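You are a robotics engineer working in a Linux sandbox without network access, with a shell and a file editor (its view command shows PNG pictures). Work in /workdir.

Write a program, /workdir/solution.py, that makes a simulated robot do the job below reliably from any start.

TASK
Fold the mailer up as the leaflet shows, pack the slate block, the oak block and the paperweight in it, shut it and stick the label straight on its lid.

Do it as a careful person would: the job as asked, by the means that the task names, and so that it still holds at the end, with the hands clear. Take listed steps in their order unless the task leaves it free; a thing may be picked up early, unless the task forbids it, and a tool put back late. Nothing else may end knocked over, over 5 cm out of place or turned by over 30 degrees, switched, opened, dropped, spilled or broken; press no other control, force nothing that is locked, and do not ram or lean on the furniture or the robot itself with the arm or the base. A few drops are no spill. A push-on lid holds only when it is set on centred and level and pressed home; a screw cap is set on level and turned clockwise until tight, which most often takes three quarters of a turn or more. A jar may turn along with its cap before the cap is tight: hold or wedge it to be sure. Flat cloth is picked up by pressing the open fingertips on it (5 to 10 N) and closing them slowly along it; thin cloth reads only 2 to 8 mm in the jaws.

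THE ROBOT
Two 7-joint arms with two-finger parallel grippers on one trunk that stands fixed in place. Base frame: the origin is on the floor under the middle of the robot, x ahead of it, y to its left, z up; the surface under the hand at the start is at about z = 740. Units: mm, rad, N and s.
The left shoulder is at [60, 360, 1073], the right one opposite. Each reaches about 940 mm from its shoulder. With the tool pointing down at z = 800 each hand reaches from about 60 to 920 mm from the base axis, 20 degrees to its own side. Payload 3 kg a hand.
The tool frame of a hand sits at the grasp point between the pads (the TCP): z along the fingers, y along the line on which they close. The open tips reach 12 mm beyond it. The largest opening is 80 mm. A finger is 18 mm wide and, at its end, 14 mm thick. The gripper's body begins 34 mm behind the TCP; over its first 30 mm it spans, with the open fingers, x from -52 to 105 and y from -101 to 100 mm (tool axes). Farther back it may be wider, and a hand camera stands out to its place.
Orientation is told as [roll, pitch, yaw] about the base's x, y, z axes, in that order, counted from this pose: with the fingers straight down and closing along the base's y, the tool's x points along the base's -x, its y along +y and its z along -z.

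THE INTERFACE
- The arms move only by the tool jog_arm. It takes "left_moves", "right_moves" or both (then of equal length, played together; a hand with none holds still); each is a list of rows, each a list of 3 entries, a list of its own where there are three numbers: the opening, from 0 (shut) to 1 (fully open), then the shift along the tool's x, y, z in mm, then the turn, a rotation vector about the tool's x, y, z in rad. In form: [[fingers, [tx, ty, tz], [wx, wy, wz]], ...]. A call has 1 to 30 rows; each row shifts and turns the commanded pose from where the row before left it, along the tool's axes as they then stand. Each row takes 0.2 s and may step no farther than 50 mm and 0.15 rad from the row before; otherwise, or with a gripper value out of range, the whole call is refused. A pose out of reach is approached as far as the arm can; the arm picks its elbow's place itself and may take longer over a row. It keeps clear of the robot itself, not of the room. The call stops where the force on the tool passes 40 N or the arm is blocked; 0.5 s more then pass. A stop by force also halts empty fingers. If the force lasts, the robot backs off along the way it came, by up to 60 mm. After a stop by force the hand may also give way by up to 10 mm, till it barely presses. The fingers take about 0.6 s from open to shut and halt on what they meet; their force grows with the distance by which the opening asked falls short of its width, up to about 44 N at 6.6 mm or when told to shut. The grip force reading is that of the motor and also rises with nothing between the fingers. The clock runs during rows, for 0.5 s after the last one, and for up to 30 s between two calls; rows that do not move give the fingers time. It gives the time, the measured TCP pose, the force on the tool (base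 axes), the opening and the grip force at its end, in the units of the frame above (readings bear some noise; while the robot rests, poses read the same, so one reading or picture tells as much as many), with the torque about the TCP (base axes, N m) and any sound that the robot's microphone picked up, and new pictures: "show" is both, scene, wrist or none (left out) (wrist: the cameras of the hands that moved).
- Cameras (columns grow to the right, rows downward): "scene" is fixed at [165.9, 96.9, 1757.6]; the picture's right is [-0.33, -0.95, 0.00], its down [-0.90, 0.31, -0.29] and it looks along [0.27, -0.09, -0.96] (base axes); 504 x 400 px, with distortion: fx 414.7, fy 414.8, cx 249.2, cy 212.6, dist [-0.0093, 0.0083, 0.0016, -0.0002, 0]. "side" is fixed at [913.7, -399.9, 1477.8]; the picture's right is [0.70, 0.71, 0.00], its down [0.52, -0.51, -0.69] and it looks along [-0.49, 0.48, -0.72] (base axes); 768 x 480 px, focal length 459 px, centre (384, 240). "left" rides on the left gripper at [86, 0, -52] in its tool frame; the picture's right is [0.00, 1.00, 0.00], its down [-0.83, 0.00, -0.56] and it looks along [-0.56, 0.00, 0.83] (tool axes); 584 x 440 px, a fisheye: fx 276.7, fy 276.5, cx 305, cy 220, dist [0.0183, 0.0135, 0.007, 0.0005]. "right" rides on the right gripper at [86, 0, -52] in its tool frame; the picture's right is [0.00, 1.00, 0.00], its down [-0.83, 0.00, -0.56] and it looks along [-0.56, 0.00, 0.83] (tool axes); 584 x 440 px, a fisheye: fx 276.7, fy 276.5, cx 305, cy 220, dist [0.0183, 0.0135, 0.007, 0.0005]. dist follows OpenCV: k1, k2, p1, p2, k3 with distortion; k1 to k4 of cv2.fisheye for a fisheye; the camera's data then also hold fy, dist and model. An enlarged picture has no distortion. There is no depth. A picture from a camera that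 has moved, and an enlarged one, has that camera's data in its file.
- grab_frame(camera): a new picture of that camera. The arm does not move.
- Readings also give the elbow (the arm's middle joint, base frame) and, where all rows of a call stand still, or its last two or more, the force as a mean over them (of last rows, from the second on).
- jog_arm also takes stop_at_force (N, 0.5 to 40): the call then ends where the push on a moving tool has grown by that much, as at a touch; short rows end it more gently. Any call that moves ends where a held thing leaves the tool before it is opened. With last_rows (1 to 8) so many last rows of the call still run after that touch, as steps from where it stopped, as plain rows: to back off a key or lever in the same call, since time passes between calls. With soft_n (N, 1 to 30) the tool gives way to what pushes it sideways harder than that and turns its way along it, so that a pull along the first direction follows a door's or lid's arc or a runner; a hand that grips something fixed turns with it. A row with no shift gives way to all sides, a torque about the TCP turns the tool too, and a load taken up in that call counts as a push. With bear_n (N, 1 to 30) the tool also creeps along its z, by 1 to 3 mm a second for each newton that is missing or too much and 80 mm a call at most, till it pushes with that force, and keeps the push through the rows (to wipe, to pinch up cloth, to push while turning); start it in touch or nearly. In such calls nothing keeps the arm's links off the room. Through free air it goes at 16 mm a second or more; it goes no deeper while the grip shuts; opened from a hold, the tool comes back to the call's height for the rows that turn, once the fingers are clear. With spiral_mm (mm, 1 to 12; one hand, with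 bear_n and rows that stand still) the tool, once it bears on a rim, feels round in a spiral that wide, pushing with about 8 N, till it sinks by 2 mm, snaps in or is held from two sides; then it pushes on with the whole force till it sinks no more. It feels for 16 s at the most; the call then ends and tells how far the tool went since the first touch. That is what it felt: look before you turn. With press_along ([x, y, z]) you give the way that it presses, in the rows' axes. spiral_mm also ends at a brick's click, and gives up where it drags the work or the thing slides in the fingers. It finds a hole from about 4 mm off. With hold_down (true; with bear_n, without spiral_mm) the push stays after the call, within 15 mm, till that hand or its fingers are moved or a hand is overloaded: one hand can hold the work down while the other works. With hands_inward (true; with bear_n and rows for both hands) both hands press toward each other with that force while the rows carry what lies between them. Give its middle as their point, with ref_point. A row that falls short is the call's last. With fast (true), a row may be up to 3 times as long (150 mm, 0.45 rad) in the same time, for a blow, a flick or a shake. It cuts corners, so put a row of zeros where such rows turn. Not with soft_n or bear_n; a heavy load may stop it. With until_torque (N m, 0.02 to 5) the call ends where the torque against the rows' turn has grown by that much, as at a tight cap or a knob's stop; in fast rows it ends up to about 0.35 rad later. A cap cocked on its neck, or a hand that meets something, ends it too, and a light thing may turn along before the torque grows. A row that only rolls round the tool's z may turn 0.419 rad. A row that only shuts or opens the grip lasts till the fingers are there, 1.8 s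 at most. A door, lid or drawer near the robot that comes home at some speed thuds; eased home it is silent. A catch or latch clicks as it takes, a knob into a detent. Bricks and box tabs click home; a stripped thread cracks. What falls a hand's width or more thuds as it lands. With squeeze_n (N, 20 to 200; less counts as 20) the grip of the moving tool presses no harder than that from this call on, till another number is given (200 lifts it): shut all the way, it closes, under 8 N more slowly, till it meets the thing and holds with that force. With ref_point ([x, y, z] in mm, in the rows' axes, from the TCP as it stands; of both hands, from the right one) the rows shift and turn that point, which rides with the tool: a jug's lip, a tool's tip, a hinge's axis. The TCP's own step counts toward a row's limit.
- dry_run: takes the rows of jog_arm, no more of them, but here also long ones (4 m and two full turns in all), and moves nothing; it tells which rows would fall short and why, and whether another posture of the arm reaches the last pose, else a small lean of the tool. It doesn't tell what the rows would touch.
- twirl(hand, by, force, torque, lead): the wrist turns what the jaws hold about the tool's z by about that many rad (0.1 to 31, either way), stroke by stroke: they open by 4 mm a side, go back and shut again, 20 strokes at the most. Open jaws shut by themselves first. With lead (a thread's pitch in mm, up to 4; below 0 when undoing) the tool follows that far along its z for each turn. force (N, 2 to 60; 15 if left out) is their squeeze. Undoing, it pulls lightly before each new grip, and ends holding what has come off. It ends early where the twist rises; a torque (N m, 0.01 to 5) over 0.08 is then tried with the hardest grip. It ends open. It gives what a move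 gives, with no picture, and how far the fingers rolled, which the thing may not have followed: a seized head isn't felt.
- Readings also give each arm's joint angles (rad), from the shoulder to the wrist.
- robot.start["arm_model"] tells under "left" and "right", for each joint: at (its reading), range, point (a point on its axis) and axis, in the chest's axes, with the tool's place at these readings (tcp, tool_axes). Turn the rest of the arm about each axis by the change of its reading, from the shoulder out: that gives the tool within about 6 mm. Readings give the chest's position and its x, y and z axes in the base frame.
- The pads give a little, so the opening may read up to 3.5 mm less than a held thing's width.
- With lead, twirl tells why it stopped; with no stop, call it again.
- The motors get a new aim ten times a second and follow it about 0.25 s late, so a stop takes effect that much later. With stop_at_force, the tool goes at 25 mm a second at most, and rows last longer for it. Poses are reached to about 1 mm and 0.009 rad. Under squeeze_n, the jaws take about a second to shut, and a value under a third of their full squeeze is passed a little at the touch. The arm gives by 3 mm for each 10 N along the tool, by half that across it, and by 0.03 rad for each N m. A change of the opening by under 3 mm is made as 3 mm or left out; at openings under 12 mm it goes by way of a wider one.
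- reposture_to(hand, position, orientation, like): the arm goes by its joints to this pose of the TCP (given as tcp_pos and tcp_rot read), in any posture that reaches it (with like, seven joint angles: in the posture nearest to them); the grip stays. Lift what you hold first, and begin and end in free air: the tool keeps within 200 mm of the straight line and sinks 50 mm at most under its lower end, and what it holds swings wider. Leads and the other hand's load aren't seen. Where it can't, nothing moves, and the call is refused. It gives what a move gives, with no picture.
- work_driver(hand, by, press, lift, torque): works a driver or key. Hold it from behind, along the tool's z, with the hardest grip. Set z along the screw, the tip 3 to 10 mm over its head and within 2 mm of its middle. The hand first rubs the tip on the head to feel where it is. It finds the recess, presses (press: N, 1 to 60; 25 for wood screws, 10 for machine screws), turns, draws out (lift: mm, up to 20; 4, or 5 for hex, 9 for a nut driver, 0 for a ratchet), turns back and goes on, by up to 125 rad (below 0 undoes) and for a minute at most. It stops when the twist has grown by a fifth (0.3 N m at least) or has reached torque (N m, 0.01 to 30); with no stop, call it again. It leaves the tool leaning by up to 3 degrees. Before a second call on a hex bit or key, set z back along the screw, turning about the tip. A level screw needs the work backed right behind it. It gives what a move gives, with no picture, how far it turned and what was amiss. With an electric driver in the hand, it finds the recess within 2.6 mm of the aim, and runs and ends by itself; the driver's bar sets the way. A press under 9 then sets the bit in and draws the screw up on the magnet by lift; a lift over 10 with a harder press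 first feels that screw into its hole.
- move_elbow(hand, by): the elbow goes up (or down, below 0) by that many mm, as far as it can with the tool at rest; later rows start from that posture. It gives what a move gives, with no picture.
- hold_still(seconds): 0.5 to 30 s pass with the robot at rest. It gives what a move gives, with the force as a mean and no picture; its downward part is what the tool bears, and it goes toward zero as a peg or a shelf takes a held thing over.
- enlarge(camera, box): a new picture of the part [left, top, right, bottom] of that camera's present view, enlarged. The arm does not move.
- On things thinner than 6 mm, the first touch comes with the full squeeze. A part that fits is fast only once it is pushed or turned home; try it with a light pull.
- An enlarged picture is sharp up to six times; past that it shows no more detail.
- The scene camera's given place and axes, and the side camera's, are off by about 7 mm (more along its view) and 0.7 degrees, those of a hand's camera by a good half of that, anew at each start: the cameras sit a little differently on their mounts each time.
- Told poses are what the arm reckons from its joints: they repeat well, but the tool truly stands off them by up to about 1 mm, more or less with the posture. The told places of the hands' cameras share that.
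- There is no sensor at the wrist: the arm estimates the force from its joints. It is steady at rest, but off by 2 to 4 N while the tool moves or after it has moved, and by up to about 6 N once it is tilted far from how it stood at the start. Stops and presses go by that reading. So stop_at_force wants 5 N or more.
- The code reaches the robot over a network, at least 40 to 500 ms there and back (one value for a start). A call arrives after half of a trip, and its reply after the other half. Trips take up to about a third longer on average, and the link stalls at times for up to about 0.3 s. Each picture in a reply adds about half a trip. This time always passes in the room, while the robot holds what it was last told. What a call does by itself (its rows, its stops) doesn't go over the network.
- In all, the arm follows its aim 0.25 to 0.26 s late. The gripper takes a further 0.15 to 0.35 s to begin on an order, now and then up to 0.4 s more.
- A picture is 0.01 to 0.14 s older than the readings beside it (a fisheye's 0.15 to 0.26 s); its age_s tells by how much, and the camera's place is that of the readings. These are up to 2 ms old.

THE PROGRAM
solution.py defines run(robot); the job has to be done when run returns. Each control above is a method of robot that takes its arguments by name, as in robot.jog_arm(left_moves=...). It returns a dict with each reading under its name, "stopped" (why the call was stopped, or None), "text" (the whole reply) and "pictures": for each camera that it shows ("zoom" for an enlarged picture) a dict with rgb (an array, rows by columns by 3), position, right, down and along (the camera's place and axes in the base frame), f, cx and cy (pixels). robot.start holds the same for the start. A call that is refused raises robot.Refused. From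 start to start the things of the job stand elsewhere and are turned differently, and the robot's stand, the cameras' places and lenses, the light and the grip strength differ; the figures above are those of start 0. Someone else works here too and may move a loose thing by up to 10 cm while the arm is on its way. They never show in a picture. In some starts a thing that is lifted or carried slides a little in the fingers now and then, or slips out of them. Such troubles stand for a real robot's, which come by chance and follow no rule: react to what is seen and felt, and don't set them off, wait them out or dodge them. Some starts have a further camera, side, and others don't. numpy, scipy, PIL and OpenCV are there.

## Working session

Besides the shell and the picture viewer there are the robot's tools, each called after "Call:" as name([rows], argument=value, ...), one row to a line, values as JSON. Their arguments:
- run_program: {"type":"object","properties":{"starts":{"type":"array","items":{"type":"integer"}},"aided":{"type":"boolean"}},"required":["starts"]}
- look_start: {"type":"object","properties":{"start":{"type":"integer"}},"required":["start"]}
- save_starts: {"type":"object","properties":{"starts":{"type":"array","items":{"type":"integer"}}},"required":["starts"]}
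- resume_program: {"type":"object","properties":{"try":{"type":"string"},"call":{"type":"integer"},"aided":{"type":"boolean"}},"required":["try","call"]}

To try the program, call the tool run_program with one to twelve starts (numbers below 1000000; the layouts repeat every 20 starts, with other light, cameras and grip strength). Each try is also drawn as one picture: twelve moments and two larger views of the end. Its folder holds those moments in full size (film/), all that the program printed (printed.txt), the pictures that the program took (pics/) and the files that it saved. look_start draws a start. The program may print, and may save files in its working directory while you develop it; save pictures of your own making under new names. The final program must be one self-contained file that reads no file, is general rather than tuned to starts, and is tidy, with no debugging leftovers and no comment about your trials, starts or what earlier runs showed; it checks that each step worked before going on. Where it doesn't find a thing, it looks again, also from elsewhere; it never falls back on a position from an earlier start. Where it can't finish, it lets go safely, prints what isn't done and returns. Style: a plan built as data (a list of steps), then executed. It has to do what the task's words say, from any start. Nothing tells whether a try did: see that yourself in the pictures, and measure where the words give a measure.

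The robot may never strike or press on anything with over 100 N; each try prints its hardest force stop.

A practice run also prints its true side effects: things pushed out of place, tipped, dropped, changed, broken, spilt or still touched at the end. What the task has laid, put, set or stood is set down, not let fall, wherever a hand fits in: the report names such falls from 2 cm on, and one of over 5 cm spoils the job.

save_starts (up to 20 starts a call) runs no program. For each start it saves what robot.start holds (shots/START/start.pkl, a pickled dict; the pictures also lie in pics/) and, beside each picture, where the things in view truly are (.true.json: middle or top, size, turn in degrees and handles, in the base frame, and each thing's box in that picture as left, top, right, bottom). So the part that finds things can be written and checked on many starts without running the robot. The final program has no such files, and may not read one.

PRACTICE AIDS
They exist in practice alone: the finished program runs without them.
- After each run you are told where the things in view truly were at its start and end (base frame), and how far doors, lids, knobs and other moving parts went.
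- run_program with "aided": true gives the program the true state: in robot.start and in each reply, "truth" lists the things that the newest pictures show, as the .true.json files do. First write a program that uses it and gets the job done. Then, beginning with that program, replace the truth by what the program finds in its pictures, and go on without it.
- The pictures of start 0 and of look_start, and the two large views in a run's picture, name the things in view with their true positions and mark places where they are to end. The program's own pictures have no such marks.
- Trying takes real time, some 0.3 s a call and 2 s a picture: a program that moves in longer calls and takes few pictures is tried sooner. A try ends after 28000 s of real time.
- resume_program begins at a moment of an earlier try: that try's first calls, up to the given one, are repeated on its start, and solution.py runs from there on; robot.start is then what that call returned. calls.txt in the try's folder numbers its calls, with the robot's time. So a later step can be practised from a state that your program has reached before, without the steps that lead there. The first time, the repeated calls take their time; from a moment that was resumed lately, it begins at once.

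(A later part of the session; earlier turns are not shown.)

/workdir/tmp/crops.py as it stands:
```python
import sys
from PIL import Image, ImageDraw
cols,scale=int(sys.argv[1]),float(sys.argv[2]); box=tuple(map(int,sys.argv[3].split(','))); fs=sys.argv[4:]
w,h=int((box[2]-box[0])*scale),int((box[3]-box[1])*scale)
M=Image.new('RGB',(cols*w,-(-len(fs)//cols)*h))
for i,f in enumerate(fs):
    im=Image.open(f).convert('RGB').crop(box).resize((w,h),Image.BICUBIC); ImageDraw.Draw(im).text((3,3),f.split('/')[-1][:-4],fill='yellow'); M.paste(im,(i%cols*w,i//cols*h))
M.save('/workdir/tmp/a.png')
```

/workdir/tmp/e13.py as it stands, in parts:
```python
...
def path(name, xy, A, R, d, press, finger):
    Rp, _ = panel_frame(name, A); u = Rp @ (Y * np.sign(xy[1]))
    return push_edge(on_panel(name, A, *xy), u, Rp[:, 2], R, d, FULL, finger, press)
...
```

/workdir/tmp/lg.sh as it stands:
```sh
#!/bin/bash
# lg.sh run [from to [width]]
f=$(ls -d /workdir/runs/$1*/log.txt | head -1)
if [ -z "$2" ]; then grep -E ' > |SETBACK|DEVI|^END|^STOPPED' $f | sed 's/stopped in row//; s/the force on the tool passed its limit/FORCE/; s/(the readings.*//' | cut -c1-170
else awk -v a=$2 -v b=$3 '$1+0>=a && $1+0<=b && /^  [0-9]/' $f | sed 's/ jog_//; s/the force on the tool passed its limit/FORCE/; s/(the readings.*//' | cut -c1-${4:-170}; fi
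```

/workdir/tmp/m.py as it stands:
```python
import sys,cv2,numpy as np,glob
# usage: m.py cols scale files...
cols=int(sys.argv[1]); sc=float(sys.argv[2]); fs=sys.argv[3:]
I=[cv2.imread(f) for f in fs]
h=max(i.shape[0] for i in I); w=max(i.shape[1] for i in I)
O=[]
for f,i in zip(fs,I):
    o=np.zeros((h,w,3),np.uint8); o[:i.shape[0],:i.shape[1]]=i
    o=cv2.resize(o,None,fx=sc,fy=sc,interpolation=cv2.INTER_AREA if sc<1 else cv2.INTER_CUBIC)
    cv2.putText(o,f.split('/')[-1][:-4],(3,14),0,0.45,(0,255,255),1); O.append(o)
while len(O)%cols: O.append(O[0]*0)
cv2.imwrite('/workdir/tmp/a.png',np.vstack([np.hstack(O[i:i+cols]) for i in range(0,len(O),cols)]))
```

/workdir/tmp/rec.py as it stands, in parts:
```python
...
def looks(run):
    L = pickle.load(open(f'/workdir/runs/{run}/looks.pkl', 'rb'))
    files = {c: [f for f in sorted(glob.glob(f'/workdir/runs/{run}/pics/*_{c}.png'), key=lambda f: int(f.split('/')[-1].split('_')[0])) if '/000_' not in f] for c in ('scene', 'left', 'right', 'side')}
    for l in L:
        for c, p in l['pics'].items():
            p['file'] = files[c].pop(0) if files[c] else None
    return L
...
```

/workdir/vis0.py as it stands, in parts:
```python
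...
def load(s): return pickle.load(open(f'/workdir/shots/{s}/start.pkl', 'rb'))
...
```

```bash
cd /workdir; tmp/lg.sh 090_start126 246 276 200; echo; tmp/lg.sh 090_start132 275 305 200
```

```text
  246 10C t=515 [rI=104 rT=71 F=83] m[469, 70, 741],-89,0 l[-1,3,-2]w3 r[2,0,-11]w13@[88.5,-18.8,37.9]
  247 10C t=517 [rI=109 rT=70 F=83] m[470, 70, 741],-89,0 l[-1,2,-2]w3 r[2,2,-12]w10@[89.7,-19.8,38.0]
  248 10C t=519 [rI=109 rT=70 F=83] m[470, 70, 741],-89,0 l[-1,2,-2]w3 r[2,4,-14]w10@[89.5,-19.6,38.0]
  249 10C t=520 [rI=109 rT=70 F=83] m[470, 71, 741],-89,0 l[-2,1,-1]w3 r[4,3,-18]w10@[90.4,-19.5,38.0]
  250 10C t=521 [rI=109 rT=70 F=83] m[470, 71, 741],-89,0 l[-1,0,-2]w3 r[5,5,-22]w10@[90.3,-19.4,38.0]
  251 10C t=522 [rI=109 rT=69 F=83] m[470, 71, 741],-89,0 l[-1,0,-2]w3 r[3,5,-25]w10@[90.3,-19.3,38.0]
  252 10C t=524 [rI=95 rT=84 F=86] m[471, 71, 741],-90,0 l[0,0,0]w3 r[1,0,-1]w12@[89.6,-18.3,36.6] NOTE heard: click
  253 10C t=526 [rI=95 rT=84 F=88] m[471, 71, 741],-90,0 l[0,0,0]w3 r[1,0,-2]w20@[89.3,-18.2,36.5]
  254 10C t=528 [rT=84 rI=95 F=88] m[472, 71, 742],-90,0 l[0,0,0]w3 r[-1,-1,2]w20@[89.8,-19.6,95.8]
  255 10C t=530 [B=88 rT=84 F=88 rI=95] m[472, 71, 742],-90,0 l[0,1,-1]w3 r[-2,-1,3]w20@[88.9,-19.2,258.5] NOTE right hand out of reach, approached as far as the arm can: row 8 (row 8: the arm would m
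  256 10C t=531 [B=88 rT=84 F=88 rI=95] m[472, 71, 742],-90,0 l[0,1,0]w3 r[-2,-1,3]w28@[88.9,-19.1,258.3]
  257 10C t=532 [B=88 rT=84 F=88 rI=95] m[472, 71, 742],-90,0 l[0,1,0]w3 r[-2,-1,3]w28@[88.9,-19.1,258.3] NOTE right hand out of reach, approached as far as the arm can: row 1 (row 1: the arm would me
  258 10C t=533 [B=88 rT=84 F=88 rI=95] m[472, 71, 742],-90,0 l[0,1,0]w3 r[-2,-1,3]w36@[88.9,-19.1,258.3]
  259 10C t=534 [B=88 rT=84 F=88 rI=95] m[472, 71, 742],-90,0 l[0,1,0]w3 r[-2,-1,3]w36@[88.9,-19.1,258.3] NOTE right hand out of reach, approached as far as the arm can: row 1 (row 1: the arm would me
  260 10C t=536 [B=88 rT=84 F=88 rI=95] m[472, 71, 742],-90,0 l[0,1,0]w3 r[-2,-1,3]w44@[88.9,-19.1,258.3]
  261 10C t=537 [B=88 rT=84 F=88 rI=95] m[472, 71, 742],-90,0 l[0,1,0]w3 r[-2,-1,3]w44@[88.9,-19.1,258.3] NOTE right hand out of reach, approached as far as the arm can: row 1 (row 1: the arm would me
  262 10C t=538 [B=88 rT=84 F=88 rI=95] m[472, 71, 741],-90,0 l[0,1,0]w11@[-45.2,58.0,209.5] r[-2,-1,3]w44
  263 10C t=540 [rT=84 rI=95 B=88] m[472, 71, 741],-90,0 l[-1,0,2]w11@[-45.5,59.6,269.4] r[-2,0,3]w44
  264 10C t=542 [rT=84 rI=95 F=88] m[472, 71, 741],-90,0 l[-2,1,0]w11@[-45.1,59.2,300.7] r[-2,0,3]w44
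  265 1R repo t=544 [rT=84 rI=95 F=88 B=88] m[472, 71, 741],-90,0 l[-1,1,1]w11 r[0,0,2]w44
  266 1R t=546 [rT=84 rI=95 F=88 B=88] m[472, 71, 741],-90,0 l[-1,1,1]w80@[-248.7,-42.3,320.1] r[0,0,2]w44
  267 1R t=547 [rT=84 rI=95 F=88] m[472, 71, 741],-90,0 l[0,1,0]w80 r[0,-1,2]w44@[89.0,-19.8,300.1]
  268 1R repo t=549 [rT=84 rI=95] m[472, 71, 741],-90,0 l[1,1,0]w80 r[-3,-3,2]w44
  269 1R repo t=552 [] m[472, 71, 741],-90,0 l[0,1,1]w80 r[-2,-2,2]w44
  270 1R t=553 [] m[472, 71, 741],-90,0 l[0,1,1]w80 r[-3,-3,1]w80@[361.1,-42.0,319.8]
  274 1R repo t=559 [B=88 rT=84 F=88] m[472, 71, 741],-90,0 l[0,0,0]w80 r[-1,-2,0]w80
  275 1R t=561 [B=88 rT=84 F=88 rI=95] m[472, 71, 741],-90,0 l[0,1,-1]w70@[-44.6,59.7,249.5] r[-1,-2,1]w80
  276 2M t=562 [B=88 rT=84 F=88 rI=95] m[472, 71, 741],-90,0 l[0,0,-1]w70@[-44.2,60.4,210.0] r[0,-2,1]w80

  275 10C t=604 [rI=108 rT=70 F=83] m[473, 70, 741],-89,0 l[0,1,-1]w3 r[1,1,-14]w12@[88.9,-19.7,37.8]
  276 10C t=605 [rI=112 rT=68 F=83] m[473, 71, 742],-90,0 l[0,0,0]w3 r[-1,0,-2]w9@[90.5,-18.0,38.2]
  277 10C t=607 [rI=112 rT=68 F=83] m[473, 71, 741],-90,0 l[0,0,0]w11@[-44.6,59.2,209.3] r[-1,0,-2]w9
  278 10C t=609 [rI=112 rT=68 F=83 B=87] m[473, 71, 742],-90,0 l[0,0,0]w11@[-44.3,60.9,269.3] r[-1,0,-3]w9
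  279 10C t=610 [rI=112 rT=68 F=83 B=87] m[473, 71, 742],-90,0 l[0,0,1]w11@[-44.3,60.5,300.5] r[-1,-1,-1]w9
  280 10C t=612 [rI=101 rT=69 F=83 B=83] m[473, 67, 741],-89,0 l[0,0,1]w11 r[-1,-1,-2]w17@[86.2,-19.5,38.2]
  281 10C t=614 [rI=100 rT=69 F=83 B=83] m[461, 62, 779],-89,20 l[0,0,0]w11 r[-1,-1,0]w17@[81.4,-7.9,97.7]
  282 10C t=617 [rI=101 rT=69 F=81 B=81] m[438, 55, 966],-83,40 l[0,-1,0]w11 r[-2,0,-1]w17@[75.6,7.8,299.7]
  283 1R repo t=620 [rI=101 rT=69 F=81 B=81] m[438, 55, 966],-83,40 l[0,1,0]w11 r[-1,0,-1]w17
  284 1R t=622 [rI=101 rT=69 F=81 B=81] m[438, 55, 966],-83,40 l[0,0,0]w80@[-264.2,24.5,320.2] r[-2,-1,0]w17
  285 1R repo t=624 [rI=101 rT=69 F=81 B=81] m[405, -116, 997],-44,33 l[1,0,0]w80 r[-1,-2,0]w17
  286 1R repo t=627 [rI=101 rT=69 F=81 B=81] m[360, -265, 985],-8,21 l[1,0,-1]w80 r[-1,-2,-1]w17
  287 1R t=629 [rI=66 rT=47 rBe=86 rFe=87 F=81 B=71] m[399, -285, 741],1,0 l[1,0,0]w80 r[-1,-1,-1]w80@[30.8,-5.4,319.8] NOTE heard: thud
```

```bash
cd /workdir; tmp/lg.sh 090_start126 240 246 220;  tmp/lg.sh 090_start126 252 256 420; tmp/lg.sh 090_start126 | tail -14; tmp/lg.sh 090_start132 270 276 250; grep -n SETBACK runs/090_start132*/log.txt | head -3;  grep -n SETBACK runs/090_start126*/log.txt | head -3; tmp/lg.sh 090_start124 | head -30
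```

```text
  240 6R repo t=497 [B=86 F=82 rBe=86] m[470, 71, 742],-90,0 l[0,3,-4]w3 r[-1,-1,0]w80
  241 6R t=500 [rO=36 rFe=94 B=87 rBe=86] m[470, 71, 742],-90,0 l[-2,2,-5]w3 r[-2,0,0]w52@[264.1,-17.1,61.4]
  242 7M t=505 [rI=13 rT=34 rFe=94 rO=90 rBe=90 F=82] m[469, 72, 742],-90,0 l[-2,-1,-4]w3 r[-1,1,1]w52@[95.6,-17.1,110.0]
  243 8M t=508 [rI=41 rFe=94 rT=85 rO=90 rBe=90 F=82 B=86] m[469, 72, 741],-90,0 l[-2,1,-4]w3 r[-1,-3,-1]w52@[75.5,-17.2,54.1]
  244 9M t=511 [rFe=90 rI=76 rO=89 rT=88 rBe=89 F=83] m[469, 71, 741],-90,0 l[-1,0,-4]w3 r[-1,-2,2]w21@[85.2,-17.6,41.6]
  245 10C t=513 [rI=110 rT=70 F=83] m[470, 71, 741],-90,0 l[-1,1,-4]w3 r[-1,-1,-4]w9@[90.8,-17.6,41.9]
  246 10C t=515 [rI=104 rT=71 F=83] m[469, 70, 741],-89,0 l[-1,3,-2]w3 r[2,0,-11]w13@[88.5,-18.8,37.9]
  252 10C t=524 [rI=95 rT=84 F=86] m[471, 71, 741],-90,0 l[0,0,0]w3 r[1,0,-1]w12@[89.6,-18.3,36.6] NOTE heard: click
  253 10C t=526 [rI=95 rT=84 F=88] m[471, 71, 741],-90,0 l[0,0,0]w3 r[1,0,-2]w20@[89.3,-18.2,36.5]
  254 10C t=528 [rT=84 rI=95 F=88] m[472, 71, 742],-90,0 l[0,0,0]w3 r[-1,-1,2]w20@[89.8,-19.6,95.8]
  255 10C t=530 [B=88 rT=84 F=88 rI=95] m[472, 71, 742],-90,0 l[0,1,-1]w3 r[-2,-1,3]w20@[88.9,-19.2,258.5] NOTE right hand out of reach, approached as far as the arm can: row 8 (row 8: the arm would meet the other arm; short by 18.0 mm and 0.0 rad)
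  256 10C t=531 [B=88 rT=84 F=88 rI=95] m[472, 71, 742],-90,0 l[0,1,0]w3 r[-2,-1,3]w28@[88.9,-19.1,258.3]
   SETBACK call 464 step 12C: the tab of the inner wall did not click home
485 t=944 (490,70,-90) [F=82 B=90 rFe=87 rBe=87 rO=90 rT=90 rI=60] > slide the mailer (445,40,-90) -1,r m=25 (9r 4s)
500 t=975 (441,43,-90) [F=82 B=91 rFe=87 rBe=87 rO=90 rT=90 rI=60] > roll the right side in  1,l,r m=21 (1r 0s)
   SETBACK call 582 step 12C: the tab of the inner wall did not click home
603 t=1163 (450,43,-90) ERR[0.3, 2.2],-0.1 [F=82 B=91 rFe=87 rBe=87 rO=90 rT=90 rI=60] > roll the right side in  1,l,r m=-5 (8r 5s)
   SETBACK call 685 step 12C: the tab of the inner wall did not click home
706 t=1358 (458,42,-90) ERR[0.7, 2.5],0.2 [F=82 B=91 rFe=87 rBe=87 rO=90 rT=90 rI=60] > slide the mailer (445,100,-90) -1,r m=25 (10r 6s)
721 t=1391 (443,101,-90) ERR[0.3, 3.4],0.1 [F=82 B=91 rFe=87 rBe=87 rO=90 rT=90 rI=60] > roll the right side in  1,l,r m=15 (1r 1s)
   SETBACK call 805 step 12C: the tab of the inner wall did not click home
   DEVIATES 816 jog_arm left from [-0.45, 0.03, 0.9, 2.39, -0.01, 0.76, -1.11] model [-0.44, -0.12, 0.88, 2.33, 0.14, 0.92, -1.22] real [0.21, -0.08, 0.23, 2.33, 0.04, 0.
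827 t=1588 (454,100,-89) ERR[0.7, 3.3],0.7 [F=82 B=92 rFe=87 rBe=87 rO=90 rT=90 rI=60] > slide the mailer (505,40,-90) -1,r m=25 (11r 7s)
847 t=1632 (499,40,-91) [F=82 B=89 rFe=87 rBe=87 rO=90 rT=90 rI=60] > roll the right side in  1,l,r m=15 (1r 1s)
   SETBACK call 930 step 12C: the tab of the inner wall did not click home
951 t=1825 (506,40,-90) [F=82 B=90 rFe=87 rBe=87 rO=90 rT=90 rI=60] > roll the right side in  1,l,r m=5 (2r 1s)
  270 6R t=589 [rO=36 rFe=94 B=86 rBe=86] m[470, 71, 742],-89,0 l[0,1,0]w3 r[-1,0,-2]w52@[263.7,-18.9,61.7]
  271 7M t=594 [rI=12 rT=33 rFe=94 rO=90 rBe=90 F=82] m[472, 72, 742],-90,0 l[0,0,-2]w3 r[0,2,-1]w52@[95.7,-17.7,110.3]
  272 8M t=597 [rI=41 rT=85 rFe=94 rO=90 rBe=90 F=82 B=86] m[471, 71, 742],-90,0 l[0,1,1]w3 r[-1,-2,-4]w52@[74.2,-16.3,53.8]
  273 9M t=600 [rFe=91 rI=77 rO=90 rT=88 rBe=90 F=83] m[472, 71, 742],-90,0 l[-1,0,0]w3 r[0,-1,-2]w21@[85.1,-18.0,41.0]
  274 10C t=602 [rI=111 rT=69 F=83] m[473, 71, 742],-90,0 l[0,-1,-2]w3 r[-2,-1,-6]w9@[89.7,-17.5,41.9]
  275 10C t=604 [rI=108 rT=70 F=83] m[473, 70, 741],-89,0 l[0,1,-1]w3 r[1,1,-14]w12@[88.9,-19.7,37.8]
  276 10C t=605 [rI=112 rT=68 F=83] m[473, 71, 742],-90,0 l[0,0,0]w3 r[-1,0,-2]w9@[90.5,-18.0,38.2]
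260:   SETBACK call 276 step 10C: stopped in row 1 (right hand): the force on the tool passed its limit at 40 N (the readings are from after the stop); the commanded pose is now the me
237:   SETBACK call 252 step 10C: stopped in row 3 (right hand): the force on the tool passed its limit at 40 N (the readings are from after the stop); the commanded pose is now the me
343:   SETBACK call 358 step 10C: the tab of the inner wall did not click home
450:   SETBACK call 464 step 12C: the tab of the inner wall did not click home
24 t=32 (357,77,-74) [] > loosen the front wall  1,l,r,0 m=24 (1r 0s)
54 t=103 (356,78,-74) [F=13] > raise the front wall  1,l,r,0,-1 m=24 (5r 1s)
85 t=170 (358,77,-73) [F=82] > move the slate block aside ['(580,-220,0)'] r,0,60.0 m=24 (8r 6s)
   SETBACK call 92 step 6C: the right jaws shut to 0 mm
101 t=200 (358,78,-73) [F=82] > move the paperweight aside ['(705,-195,0)'] r,180,60.0 m=24 (8r 6s)
121 t=237 (358,77,-73) [F=82] > slide the mailer (460,-5,-90) -1,r m=25 (2r 1s)
137 t=262 (460,-5,-90) [F=82] > raise the back wall  -1,r,l m=20 (1r 1s)
185 t=352 (457,-7,-90) [F=82 B=78 L=3] > slide the mailer (475,70,-90) -1,r m=25 (15r 8s)
200 t=382 (475,70,-90) [F=82 B=75 L=3] > fold the right ears in  1,l,r m=25 (3r 1s)
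238 t=458 (475,69,-90) [F=82 B=62 L=3 rFe=87 rBe=87] > raise the right side  1,l,r m=14 (4r 1s)
261 t=501 (474,69,-90) [F=82 B=64 rFe=87 rBe=87 rO=38] > roll the right side in  1,l,r m=25 (2r 1s)
296 t=566 (473,69,-90) [F=89 B=89 rI=90] > slide the mailer (460,30,-90) -1,r m=25 (13r 6s)
311 t=596 (460,30,-90) [F=89 B=89 rI=90] > fold the left ears in  -1,r,l m=17 (3r 1s)
349 t=669 (460,30,-90) [F=89 B=89 rI=90 lFe=87 lBe=87] > raise the left side  -1,r,l m=25 (4r 1s)
371 t=713 (461,31,-90) [F=89 B=89 rI=90 lFe=87 lBe=87 lO=37] > roll the left side in  -1,r,l m=25 (2r 1s)
405 t=778 (463,30,-90) [F=89 B=89 rI=90 lI=90] > pack the slate block  r,0,60.0 m=14 (190r 19s)
428 t=838 (463,31,-90) [F=89 B=89 rI=90 lI=90] > pack the oak block  r,0,140.0 m=10 (44r 7s)
451 t=891 (463,31,-90) [F=89 B=89 rI=90 lI=90] > pack the paperweight  r,180,140.0 m=11 (30r 6s)
473 t=936 (463,30,-90) [F=89 B=89 rI=90 lI=90] > crease the tuck  1,r,l m=25 (16r 5s)
501 t=999 (464,30,-90) [F=89 B=89 K=45 rI=90 lI=90] > crease the lid  -1,r m=25 (14r 6s)
522 t=1046 (467,30,-90) [F=89 B=89 L=36 K=42 rI=90 lI=90] > crease the left wing  -1,r,l m=25 (1r 0s)
549 t=1096 (462,30,-90) [F=89 B=89 L=25 K=43 rI=90 lI=90 lLw=35] > crease the right wing  1,l,r m=19 (1r 0s)
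574 t=1142 (463,29,-90) [F=89 B=89 L=25 K=44 rI=90 rLw=30 lI=90 lLw=35] > put the wings in  1,l,r m=25 (1r 0s)
588 t=1172 (457,30,-91) [F=89 B=89 L=40 K=45 rI=90 rLw=88 lI=90 lLw=88] > shut the lid  -1,r,l m=25 (1r 1s)
624 t=1233 (448,33,-86) [F=89 B=89 L=91 K=90 rI=90 rLw=88 lI=90 lLw=88] > lay the label on  1,r,l,18,0,25 m=19 (1r 1s)
   SETBACK call 635 step 10C: the label stayed on the feeder
644 t=1266 (448,33,-86) [F=89 B=89 L=91 K=90 rI=90 rLw=88 lI=90 lLw=88] > lay the label on  1,r,l,18,0,45 m=19 (120r 5s)
   SETBACK call 648 step 2C: the label is not where it was
657 t=1290 (448,33,-86) [F=89 B=89 L=91 K=90 rI=90 rLw=88 lI=90 lLw=88] > lay the label on  1,r,l,18,0,45 m=19 (1r 1s)
   SETBACK call 665 step 7C: the left jaws shut to 9 mm
```

```bash
cd /workdir; python3 - <<'E'
import json,glob
f=glob.glob('shots/0/*scene*.true.json')+glob.glob('shots/0/pics/*scene*.true.json')
print(f)
d=json.load(open(f[0]))
t=d['things'] if isinstance(d,dict) else d
for x in t:
    if 'label' in x['name'] or 'lid' in x['name'] or x['name']=='mailer': print(x)
if isinstance(d,dict): print({k:v for k,v in d.items() if k!='things'})
E
```

```text
['shots/0/pics/000_scene.true.json']
{'name': 'mailer', 'centre': [357.0, 135.0, 741.0], 'size': [186.0, 103.0, 3.0], 'yaw': -65.0, 'tilt': 0, 'foot_top_z': [740.0, 743.0], 'box': [169, 228, 254, 311]}
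{'name': 'label', 'centre': [548.0, 406.0, 815.0], 'size': [60.0, 85.0, 0.0], 'yaw': -72.0, 'tilt': 0, 'foot_top_z': [814.0, 816.0]}
{'name': 'label feeder', 'centre': [586.0, 419.0, 777.0], 'size': [120.0, 118.0, 75.0], 'yaw': -72.0, 'tilt': 0, 'foot_top_z': [740.0, 815.0]}
{'name': 'mailer left lid wing', 'centre': [465.0, 301.0, 741.0], 'handles': [[463.0, 328.0, 741.0]], 'moves': 'turns', 'axis': [0.91, 0.42, 0.0], 'pivot': [474.0, 278.0, 741.0], 'now': 0.0, 'shut_open': [90.0, 0.0], 'box': [119, 229, 154, 260]}
{'name': 'mailer lid', 'centre': [510.0, 205.0, 741.0], 'moves': 'turns', 'axis': [0.42, -0.91, 0.0], 'pivot': [464.0, 184.0, 741.0], 'now': -0.0, 'shut_open': [90.0, 0.0], 'box': [130, 186, 205, 256]}
{'name': 'mailer right lid wing', 'centre': [554.0, 107.0, 741.0], 'handles': [[573.0, 88.0, 741.0]], 'moves': 'turns', 'axis': [-0.91, -0.42, 0.0], 'pivot': [542.0, 129.0, 741.0], 'now': 0.0, 'shut_open': [90.0, 0.0], 'box': [182, 179, 211, 212]}
{'time_s': 0.0}
```

```bash
cd /workdir; tmp/lg.sh 090_start134 | tail -32; ls runs/090_start130*/ | head -30
```

```text
23 t=31 (365,50,-78) [] > loosen the front wall  -1,l,r,0 m=25 (3r 1s)
54 t=106 (363,50,-78) [F=15] > raise the front wall  1,l,r,25,1 m=25 (9r 2s)
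83 t=166 (366,50,-76) [F=82] > raise the back wall  -1,r,l m=9 (3r 1s)
127 t=252 (363,48,-76) [F=82 B=79] > move the oak block aside ['(605,-195,0)'] r,0,60.0 m=24 (30r 12s)
148 t=293 (364,48,-76) [F=82 B=79] > slide the mailer (535,120,-90) -1,r m=-16 (7r 2s)
163 t=321 (536,121,-90) [F=82 B=76 L=3] > fold the right ears in  1,l,r m=25 (3r 1s)
200 t=393 (536,121,-90) [F=82 B=64 rFe=87 rBe=87] > raise the right side  1,l,r m=16 (4r 2s)
223 t=436 (537,121,-89) [F=82 B=64 K=3 rFe=87 rBe=87 rO=37] > roll the right side in  1,l,r m=25 (2r 1s)
276 t=531 (538,121,-89) [F=89 B=89 rI=90] > slide the mailer (460,80,-78) -1,r m=25 (39r 12s)
291 t=567 (461,80,-78) [F=89 B=89 rI=90] > fold the left ears in  -1,r,l m=23 (3r 1s)
329 t=639 (462,81,-78) [F=89 B=89 rI=90 lFe=87 lBe=87] > raise the left side  -1,r,l m=11 (4r 1s)
   SETBACK call 336 step 7R:  9 (left hand): FORCE at 40 N 
350 t=677 (463,81,-77) ERR[0.5, 2.0],0.8 [F=89 B=89 rI=90 lFe=87 lBe=87] > slide the mailer (520,80,-102) -1,r m=25 (22r 5s)
364 t=704 (522,80,-102) [F=89 B=89 rI=90 lFe=87 lBe=87] > raise the left side  -1,r,l m=12 (2r 1s)
393 t=754 (522,80,-102) [F=89 B=89 rI=90 lFe=87 lBe=87 lO=37] > roll the left side in  -1,r,l m=25 (2r 1s)
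433 t=827 (523,80,-101) [F=89 B=89 rI=90 lI=90] > slide the mailer (460,80,-90) -1,r m=25 (1803r 136s)
448 t=878 (461,80,-90) [F=89 B=89 rI=90 lI=90] > pack the slate block  r,180,60.0 m=15 (47r 7s)
calls.txt
film
film.png
log.txt
looks.pkl
pics
printed.txt
solution.py
w123.pkl
w146.pkl
w160.pkl
w198.pkl
w20.pkl
w221.pkl
w255.pkl
w293.pkl
w320.pkl
w348.pkl
w371.pkl
w393.pkl
w409.pkl
w431.pkl
w458.pkl
w476.pkl
w499.pkl
w50.pkl
w522.pkl
w537.pkl
w579.pkl
w617.pkl
```

```bash
cd /workdir; tmp/lg.sh 090_start134 329 337 200; grep -A12 '^329 ' runs/090_start134*/log.txt | cut -c1-200 | head -14; tmp/lg.sh 090_start130 579 620 150; grep -n 'label_under\|look ' runs/090_start130*/log.txt | tail -6 | cut -c1-250; ls runs/091*/ runs/091*/pics | head -80; cat tmp/e51.py
```

```text
  330 1R repo t=645 [rI=88 F=89] m[461, 81, 741],-78,0 l[0,-3,-3]w80 r[0,1,2]w80
  331 1R t=647 [rI=88 F=89 B=88] m[461, 81, 741],-78,0 l[0,-1,-2]w80 r[1,1,2]w50@[74.3,-66.0,95.6]
  332 2M t=649 [F=89 rI=88 B=88 lFe=95] m[461, 81, 741],-78,0 l[0,-2,-2]w80 r[1,1,3]w50@[53.2,-50.2,49.5]
  333 3M t=650 [F=89 rI=88 B=88 lFe=95] m[462, 81, 742],-78,0 l[0,-2,-1]w80 r[2,1,3]w3@[53.1,-51.1,49.7]
  334 6M t=652 [F=89 rI=88 B=88 lFe=95] m[459, 80, 799],-78,20 l[0,-1,-1]w80 r[-1,1,3]w3@[53.2,-65.0,87.0]
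  335 7R repo t=654 [F=89 rI=88 B=88 lFe=95] m[459, 80, 799],-78,20 l[-1,-1,-2]w80 r[0,1,3]w3
  336 7R t=657 [F=89 rI=88 B=88] m[459, 80, 799],-78,20 l[-1,-2,-2]w80@[-235.5,-18.3,50.2] r[0,2,2]w3
  337 7R t=658 [F=89 rI=88 B=88] m[459, 80, 799],-78,20 l[0,-2,-1]w80@[-235.3,-18.4,50.5] r[0,2,2]w3
329 t=639 (462,81,-78) [F=89 B=89 rI=90 lFe=87 lBe=87] > raise the left side  -1,r,l m=11 (4r 1s)
       hands vs boxes [78, 185, 159, 311, 3, 129, 437]
  330 1R repo t=645 [rI=88 F=89] m[461, 81, 741],-78,0 l[0,-3,-3]w80 r[0,1,2]w80
  331 1R jog_ t=647 [rI=88 F=89 B=88] m[461, 81, 741],-78,0 l[0,-1,-2]w80 r[1,1,2]w50@[74.3,-66.0,95.6]
  332 2M jog_ t=649 [F=89 rI=88 B=88 lFe=95] m[461, 81, 741],-78,0 l[0,-2,-2]w80 r[1,1,3]w50@[53.2,-50.2,49.5]
  333 3M jog_ t=650 [F=89 rI=88 B=88 lFe=95] m[462, 81, 742],-78,0 l[0,-2,-1]w80 r[2,1,3]w3@[53.1,-51.1,49.7]
  334 6M jog_ t=652 [F=89 rI=88 B=88 lFe=95] m[459, 80, 799],-78,20 l[0,-1,-1]w80 r[-1,1,3]w3@[53.2,-65.0,87.0]
  335 7R repo t=654 [F=89 rI=88 B=88 lFe=95] m[459, 80, 799],-78,20 l[-1,-1,-2]w80 r[0,1,3]w3
  336 7R jog_ t=657 [F=89 rI=88 B=88] m[459, 80, 799],-78,20 l[-1,-2,-2]w80@[-235.5,-18.3,50.2] r[0,2,2]w3
   SETBACK call 336 step 7R: stopped in row 9 (left hand): the force on the tool passed its limit at 40 N (the readings are from after the stop); the commanded pose is now the mea
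  337 7R jog_ t=658 [F=89 rI=88 B=88] m[459, 80, 799],-78,20 l[0,-2,-1]w80@[-235.3,-18.4,50.5] r[0,2,2]w3
  338 7R jog_ t=660 [F=89 rI=88 B=88] m[459, 80, 799],-78,20 l[-2,-2,0]w80@[-274.5,-19.2,96.6] r[0,2,2]w3
  339 7R jog_ t=662 [F=89 rI=88 B=88 lFe=95] m[459, 80, 799],-78,20 l[0,-2,-1]w80@[-275.9,-18.0,300.5] r[-2,0,4]w3
  580 1R repo t=1121 [lLw=89 lI=86] m[461, 69, 741],-88,0 l[0,0,0]w80 r[-1,1,1]w80
  581 1R repo t=1123 [lLw=89 lI=86] m[461, 69, 741],-88,0 l[0,-1,-1]w80 r[0,0,1]w80
  582 1R repo t=1125 [lLw=89 lI=86] m[461, 69, 741],-88,0 l[-1,1,-2]w80 r[-1,1,1]w80
  583 1R t=1127 [lLw=89 lI=86 B=91] m[461, 69, 741],-88,0 l[0,0,-2]w61@[-253.8,138.3,156.4] r[-1,1,1]w80
  585 3M t=1128 [lLw=89 lI=86 B=91 L=91] m[461, 69, 741],-88,0 l[-1,-1,-1]w61@[-254.5,139.0,116.1] r[-2,1,1]w80
  586 4M t=1130 [lI=86 lLw=89 B=91] m[461, 69, 741],-88,0 l[0,0,0]w61@[-263.9,158.3,81.6] r[-1,-1,1]w80
  587 5M t=1134 [lI=86 lLw=89 B=91] m[461, 69, 741],-88,0 l[1,0,0]w30@[-262.8,156.3,101.6] r[-1,0,1]w80
  588 6M t=1135 [lI=86 lLw=89 B=91] m[461, 69, 741],-88,0 l[0,0,-3]w1@[-262.9,156.0,102.3] r[-1,-1,1]w80
  589 8M t=1138 [lLw=89 lI=86] m[461, 69, 741],-88,0 l[-1,-1,1]w0@[-268.8,170.1,156.9] r[1,0,2]w80
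  590 9M t=1140 [lLw=89 lI=86] m[461, 69, 741],-88,0 l[-1,0,1]w0@[-263.5,157.9,222.2] r[-1,1,0]w80
  592 13R repo t=1142 [lLw=89 lI=86 L=91] m[461, 69, 741],-88,0 l[-1,-1,-1]w0 r[0,0,0]w80
  593 13R repo t=1145 [L=91 lLw=89 lI=86 B=91] m[461, 69, 741],-88,0 l[-1,-1,-2]w0 r[-1,1,1]w80
  594 13R repo t=1149 [L=91 lT=94 K=88 F=89 rLw=88 B=91 rI=87] m[461, 69, 741],-88,0 l[-1,0,0]w0 r[-1,2,1]w80
  595 13R t=1150 [L=91 K=88 F=89 rLw=88 lT=94 B=91 rI=87] m[461, 69, 741],-88,0 l[-1,0,-2]w0@[16.1,-10.7,161.6] r[-2,2,-1]w80
  596 14M t=1155 [L=92 K=88 F=89 rLw=88 rI=87 B=91 lT=94] m[461, 69, 741],-88,0 l[2,0,-3]w1@[15.4,-33.3,93.5] r[1,1,0]w80
  597 15R repo t=1158 [L=92 K=88 F=89 rLw=88 rI=87 B=91 lT=94] m[462, 69, 741],-88,0 l[2,1,-2]w0 r[0,3,-1]w80
  598 15R t=1160 [L=92 K=88 F=89 B=91 rLw=88 rI=87] m[462, 69, 741],-88,0 l[2,0,-2]w0 r[-1,1,0]w16@[32.0,58.9,111.6]
  599 16M t=1162 [L=92 B=91 K=88 F=89 rLw=88 rI=87] m[462, 69, 741],-88,0 l[1,1,-2]w0 r[-2,4,0]w16@[20.0,32.5,90.8]
  600 17T t=1164 [L=92 B=91 K=88 F=89 rLw=88 rI=87] m[462, 69, 741],-88,0 l[1,0,-2]w0 r[-3,2,-1]w16@[19.9,33.2,84.3]
  601 18P t=1165 [L=92 B=91 K=88 F=89 rLw=88 rI=87] m[462, 69, 741],-88,0 l[-1,1,0]w0 r[0,3,-7]w16@[19.8,33.2,84.2]
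  602 20M t=1166 [L=92 B=91 K=88 F=89 rLw=88 rI=87] m[462, 69, 741],-88,0 l[0,0,0]w16@[15.2,-28.2,99.0] r[0,3,-8]w16
  603 21M t=1170 [L=92 B=91 F=89 K=88 rLw=88 rI=87] m[462, 69, 741],-88,0 l[-1,0,0]w16@[15.2,-60.1,98.8] r[-1,3,-7]w16
  604 22M t=1172 [L=92 B=91 rLw=88 rI=87 K=88 F=89] m[462, 69, 741],-88,0 l[-1,0,0]w16@[14.9,-127.6,162.2] r[-1,3,-7]w16
  605 23M t=1173 [L=92 B=91 rLw=88 rI=87 K=88 F=89] m[462, 69, 741],-88,0 l[-1,0,0]w16 r[-2,3,-2]w16@[19.8,33.5,98.3]
  606 24M t=1175 [F=89 K=88 B=91 L=92 rLw=88 rI=87] m[462, 69, 741],-88,0 l[-1,0,0]w16 r[-1,2,0]w16@[56.5,109.2,168.8]
  607 27R t=1176 [B=91 L=92 rLw=88 rI=87 lT=94 K=88] m[462, 69, 741],-88,0 l[-1,1,0]w16@[14.9,-128.4,300.9] r[-1,4,0]w16
  608 27R repo t=1178 [B=91 L=92 rLw=88 rI=87 lT=94 K=88] m[462, 69, 741],-88,0 l[-1,0,-1]w16 r[1,4,1]w16
  609 27R repo t=1180 [B=91 L=92 rLw=88 rI=87 lT=94 K=88] m[462, 69, 741],-88,0 l[0,-1,0]w16 r[0,2,1]w16
  610 27R t=1182 [B=91 L=92 rLw=88 rI=87 lT=94 K=88] m[462, 69, 741],-88,0 l[0,-1,0]w80@[-251.7,-22.8,320.6] r[0,2,1]w16
  611 28R t=1183 [L=92 B=91 rLw=88 rI=87 lT=94 lLw=89] m[462, 69, 741],-88,0 l[0,-1,0]w80 r[-2,2,0]w16@[57.0,110.1,300.4]
  612 28R repo t=1185 [rT=93 lLw=89 lI=86 rLw=88 rBe=90 rO=90] m[462, 69, 741],-88,0 l[1,-1,0]w80 r[-1,2,2]w16
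  613 28R repo t=1187 [lLw=89 lI=86] m[462, 69, 741],-88,0 l[1,-1,0]w80 r[-1,1,-1]w16
  614 28R t=1188 [lLw=89 lI=86] m[462, 69, 741],-88,0 l[1,-1,0]w80 r[0,1,-1]w80@[358.2,-44.4,320.3]
  618 1R repo t=1198 [lLw=89 lI=86 L=92] m[462, 69, 741],-88,0 l[0,0,-1]w80 r[-2,2,1]w80
  619 1R repo t=1201 [L=92 lT=94 rLw=88 F=89 K=88 B=91 rI=87 lLw=89] m[462, 69, 741],-88,0 l[0,-1,1]w80 r[0,1,1]w80
  620 1R t=1204 [L=92 K=88 F=89 B=91 rLw=88 rI=87] m[462, 69, 741],-88,0 l[0,-1,0]w16@[17.3,-2.8,106.7] r[-1,2,2]w80
520:   look 28 {} feeder (631,346,-65) filled 593 label None {'s': '(464,120,-180)', 'o': '(464,80,-180)', 'p': '(465,32,0)', 'l': '(622,342,-65)'}
561:   look 29 {} feeder (631,346,-65) filled 39 label None {'s': '(454,120,-178)', 'o': '(455,80,-178)', 'p': '(458,32,2)', 'l': '(622,342,-65)'}
567:   label_under 30 (631,346,-65) -> (623,344,-64) (622,342,-65)
574:   label_under 31 (623,344,-64) -> None (621,342,-64)
598:   look 32 {} feeder (631,346,-65) filled 4935 label (445,51,-89) {'s': '(454,120,-178)', 'o': '(455,81,-178)', 'p': '(458,32,2)', 'l': '(445,51,-89)'}
629:   look 33 {} feeder (631,346,-65) filled 4928 label (445,51,-89) {'s': '(454,120,-178)', 'o': '(455,80,-178)', 'p': '(458,32,2)', 'l': '(445,51,-89)'}
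runs/091_start124/:
calls.txt
film
film.png
log.txt
looks.pkl
pics
printed.txt
solution.py

runs/091_start124/pics:
682_right.json
682_right.png
686_left.json
686_left.png
689_left.json
689_left.png
691_left.json
691_left.png
694_left.json
694_left.png
696_left.json
696_left.png
698_left.json
698_left.png
700_left.json
700_left.png
702_left.json
702_left.png
704_left.json
704_left.png
706_left.json
706_left.png
708_left.json
708_left.png
def run(robot):
    job = restore(robot); w = job.world
    steps = peel_label('left', LABEL_PADS, 18)
    out = []
    for s in steps[:-2]:
        if isinstance(s, Move) and len(s.paths['left']) > 2: out += [Move({'left': s.paths['left'][i:i + 2]}, s.speed, s.options) for i in range(0, 7, 2)]
        elif isinstance(s, Move) and s is steps[-3]:
            a, b = opened(steps[4].paths['left'][-1], 0), s.paths['left'][0]
            out += [move('left', (a[0] + k * (b[0] - a[0]), b[1], 0), 4) for k in (.2, .4, .7, 1)]
        else: out.append(s)
    def after(i, step):
        if isinstance(step, Move) and i > 3:
            job.arms.call('grab_frame', camera='left'); t = things(job.arms.last).get('label')
            say(i, job.frame.local(job.arms.pose('left')[0]).round(1), job.arms.width('left'), t and (job.frame.local(t['centre']).round(1), t['tilt'], t['foot_top_z']))
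    do(job, [Aloof(w.feeder, ()), *out], after)
```

```bash
cd /workdir; for r in 090_start130 090_start121 090_start122 090_start123 090_start127 090_start128 090_start133 090_start124; do echo $r $(grep 'lay the label' runs/$r*/log.txt | sed 's/.*label on//' | tr '\n' ';') $(grep -B1 -A0 'label_under' runs/$r*/log.txt | grep '^  [0-9]' | awk '{print $1+1}' | tr '\n' ' '); grep '   look' runs/$r*/log.txt | tail -1 | cut -c1-200;  done
```

```text
090_start130 1,r,l,18,0,25 m=19 (1r 0s); 584 591
   look 33 {} feeder (631,346,-65) filled 4928 label (445,51,-89) {'s': '(454,120,-178)', 'o': '(455,80,-178)', 'p': '(458,32,2)', 'l': '(445,51,-89)'}
090_start121 1,r,l,18,0,25 m=19 (1r 0s); 1,r,l,18,0,45 m=19 (120r 4s); 624 631 644 651
   look 40 {} feeder (641,437,-90) filled 4973 label (452,53,-84) {'s': '(448,119,-173)', 'o': '(453,80,7)', 'p': '(459,32,-173)', 'l': '(451,52,-84)'}
090_start122 1,r,l,0,0,45 m=21 (1r 0s); 581 588
   look 32 {} feeder (699,338,-80) filled 4986 label (503,46,-83) {'s': '(489,113,-174)', 'o': '(492,73,6)', 'p': '(498,25,-174)', 'l': '(502,46,-83)'}
090_start123 1,r,l,0,0,45 m=21 (1r 1s); 664 671
   look 37 {} feeder (563,516,-91) filled 5013 label (502,111,-76) {'s': '(481,176,14)', 'o': '(490,137,-166)', 'p': '(502,90,-165)', 'l': '(503,112,-76)'}
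090_start127 1,r,l,0,0,45 m=21 (1r 0s); 627 634
   look 36 {} feeder (755,390,-102) filled 4895 label (521,28,-83) {'s': '(506,94,7)', 'o': '(508,55,6)', 'p': '(514,7,6)', 'l': '(520,27,-84)'}
090_start128 1,r,l,0,0,25 m=21 (1r 0s); 621 628
   look 34 {} feeder (693,384,-107) filled 4945 label (477,11,-89) {'s': '(465,79,1)', 'o': '(466,39,1)', 'p': '(471,-9,-179)', 'l': '(476,11,-89)'}
090_start133 1,r,l,0,0,45 m=21 (1r 0s); 702 709
   look 43 {} feeder (652,431,-67) filled 4289 label (487,104,-89) {'s': '(477,172,2)', 'o': '(480,132,2)', 'p': '(480,83,3)', 'l': '(487,104,-88)'}
090_start124 1,r,l,18,0,25 m=19 (1r 1s); 1,r,l,18,0,45 m=19 (120r 5s); 1,r,l,18,0,45 m=19 (1r 1s); 1,r,l,18,-22,25 m=19 (120r 6s); 1,r,l,18,-22,25 m=19 (1r 1s); 628 635 648 661 678 691 698
   look 44 {} feeder (574,385,-122) filled 4121 label (451,17,-87) {'s': '(435,83,4)', 'o': '(438,44,-176)', 'p': '(443,-5,-177)', 'l': '(451,17,-87)'}
```

```bash
cd /workdir; ls runs/090_start130*/pics | grep png | tail -12 | tr '\n' ' '; python3 tmp/m.py 3 0.8 runs/090_start130*/pics/591_*.png runs/090_start121*/pics/631_*.png runs/090_start121*/pics/651_*.png runs/090_start122*/pics/588_*.png runs/090_start128*/pics/628_*.png runs/090_start124*/pics/698_*.png
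```

```text
582_right.png 623_scene.png 624_left.png 625_right.png 630_left.png 637_left.png 662_scene.png 663_left.png 664_right.png 694_scene.png 695_left.png 696_right.png [ WARN:0@0.023] global loadsave.cpp:275 findDecoder imread_('runs/090_start130*/pics/591_*.png'): can't open/read file: check file path/integrity
[ WARN:0@0.023] global loadsave.cpp:275 findDecoder imread_('runs/090_start121*/pics/631_*.png'): can't open/read file: check file path/integrity
[ WARN:0@0.023] global loadsave.cpp:275 findDecoder imread_('runs/090_start121*/pics/651_*.png'): can't open/read file: check file path/integrity
[ WARN:0@0.040] global loadsave.cpp:275 findDecoder imread_('runs/090_start128*/pics/628_*.png'): can't open/read file: check file path/integrity
[ WARN:0@0.040] global loadsave.cpp:275 findDecoder imread_('runs/090_start124*/pics/698_*.png'): can't open/read file: check file path/integrity
Traceback (most recent call last):
  File "/workdir/tmp/m.py", line 5, in <module>
    h=max(i.shape[0] for i in I); w=max(i.shape[1] for i in I)
  File "/workdir/tmp/m.py", line 5, in <genexpr>
    h=max(i.shape[0] for i in I); w=max(i.shape[1] for i in I)
          ^^^^^^^
AttributeError: 'NoneType' object has no attribute 'shape'
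```

View /workdir/tmp/a.png

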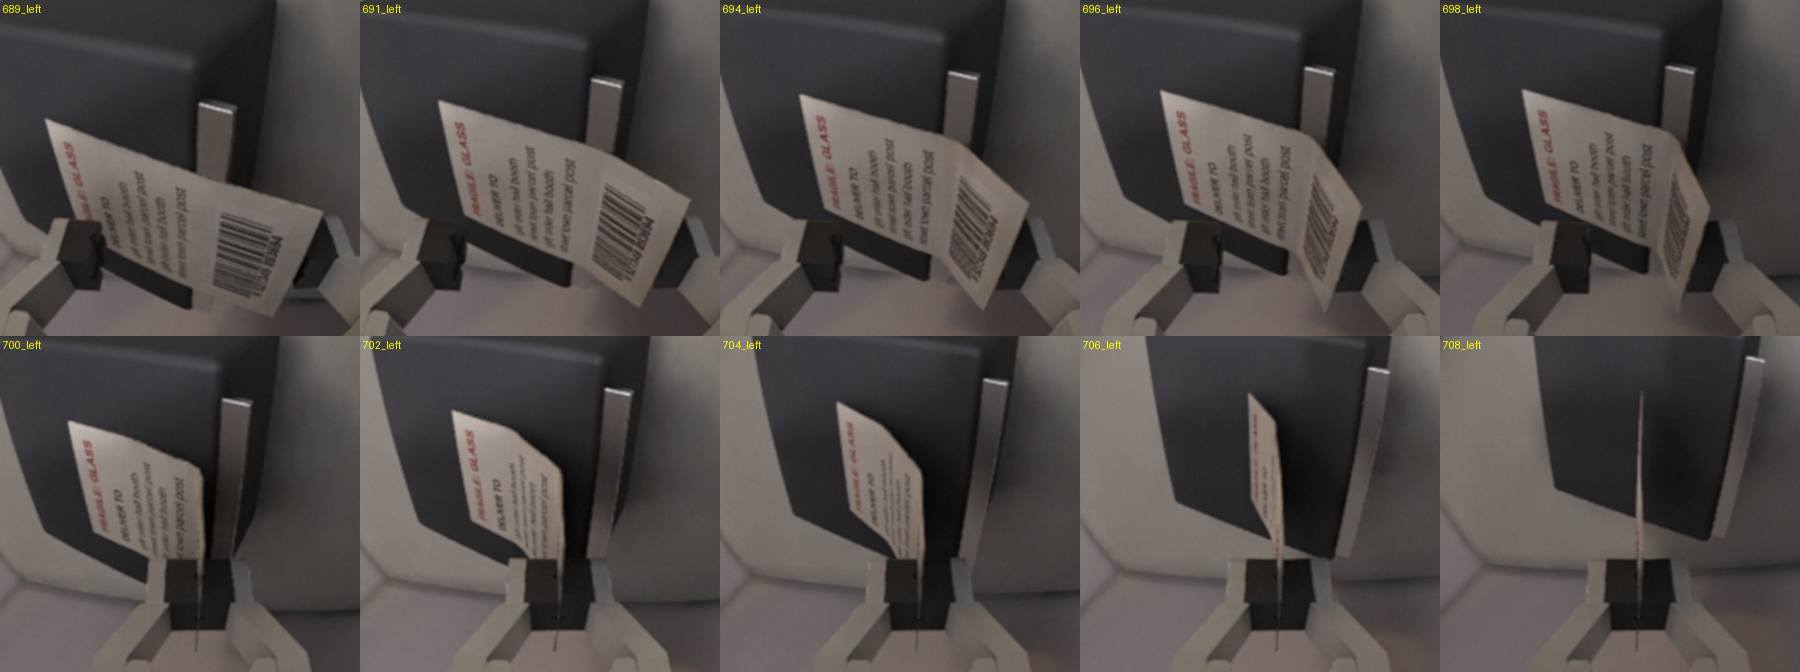

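```bash
cd /workdir; cat > tmp/lp.py <<'E'
import sys,glob,pickle,os,re
for r in sys.argv[1:]:
    d=glob.glob(f'runs/{r}*')[0]
    fs=sorted(glob.glob(d+'/pics/*.png'),key=lambda f:int(os.path.basename(f).split('_')[0]))
    R=pickle.load(open(d+'/looks.pkl','rb'))
    n=sum(len(x['pics']) for x in R); fs=fs[-n:]; i=0
    for x in R:
        k=len(x['pics'])
        if k==1 and x['step']=='10C': print(fs[i])
        i+=k
E
F=$(python3 tmp/lp.py 090_start130 090_start121 090_start124 090_start122 090_start128 090_start127 090_start133); echo $F; python3 tmp/crops.py 5 1.2 160,0,460,340 $F
```

```text
runs/090_start130/pics/637_left.png runs/090_start121/pics/680_left.png runs/090_start121/pics/700_left.png runs/090_start124/pics/683_left.png runs/090_start124/pics/746_left.png runs/090_start122/pics/637_left.png runs/090_start128/pics/675_left.png runs/090_start127/pics/683_left.png runs/090_start133/pics/757_left.png
```

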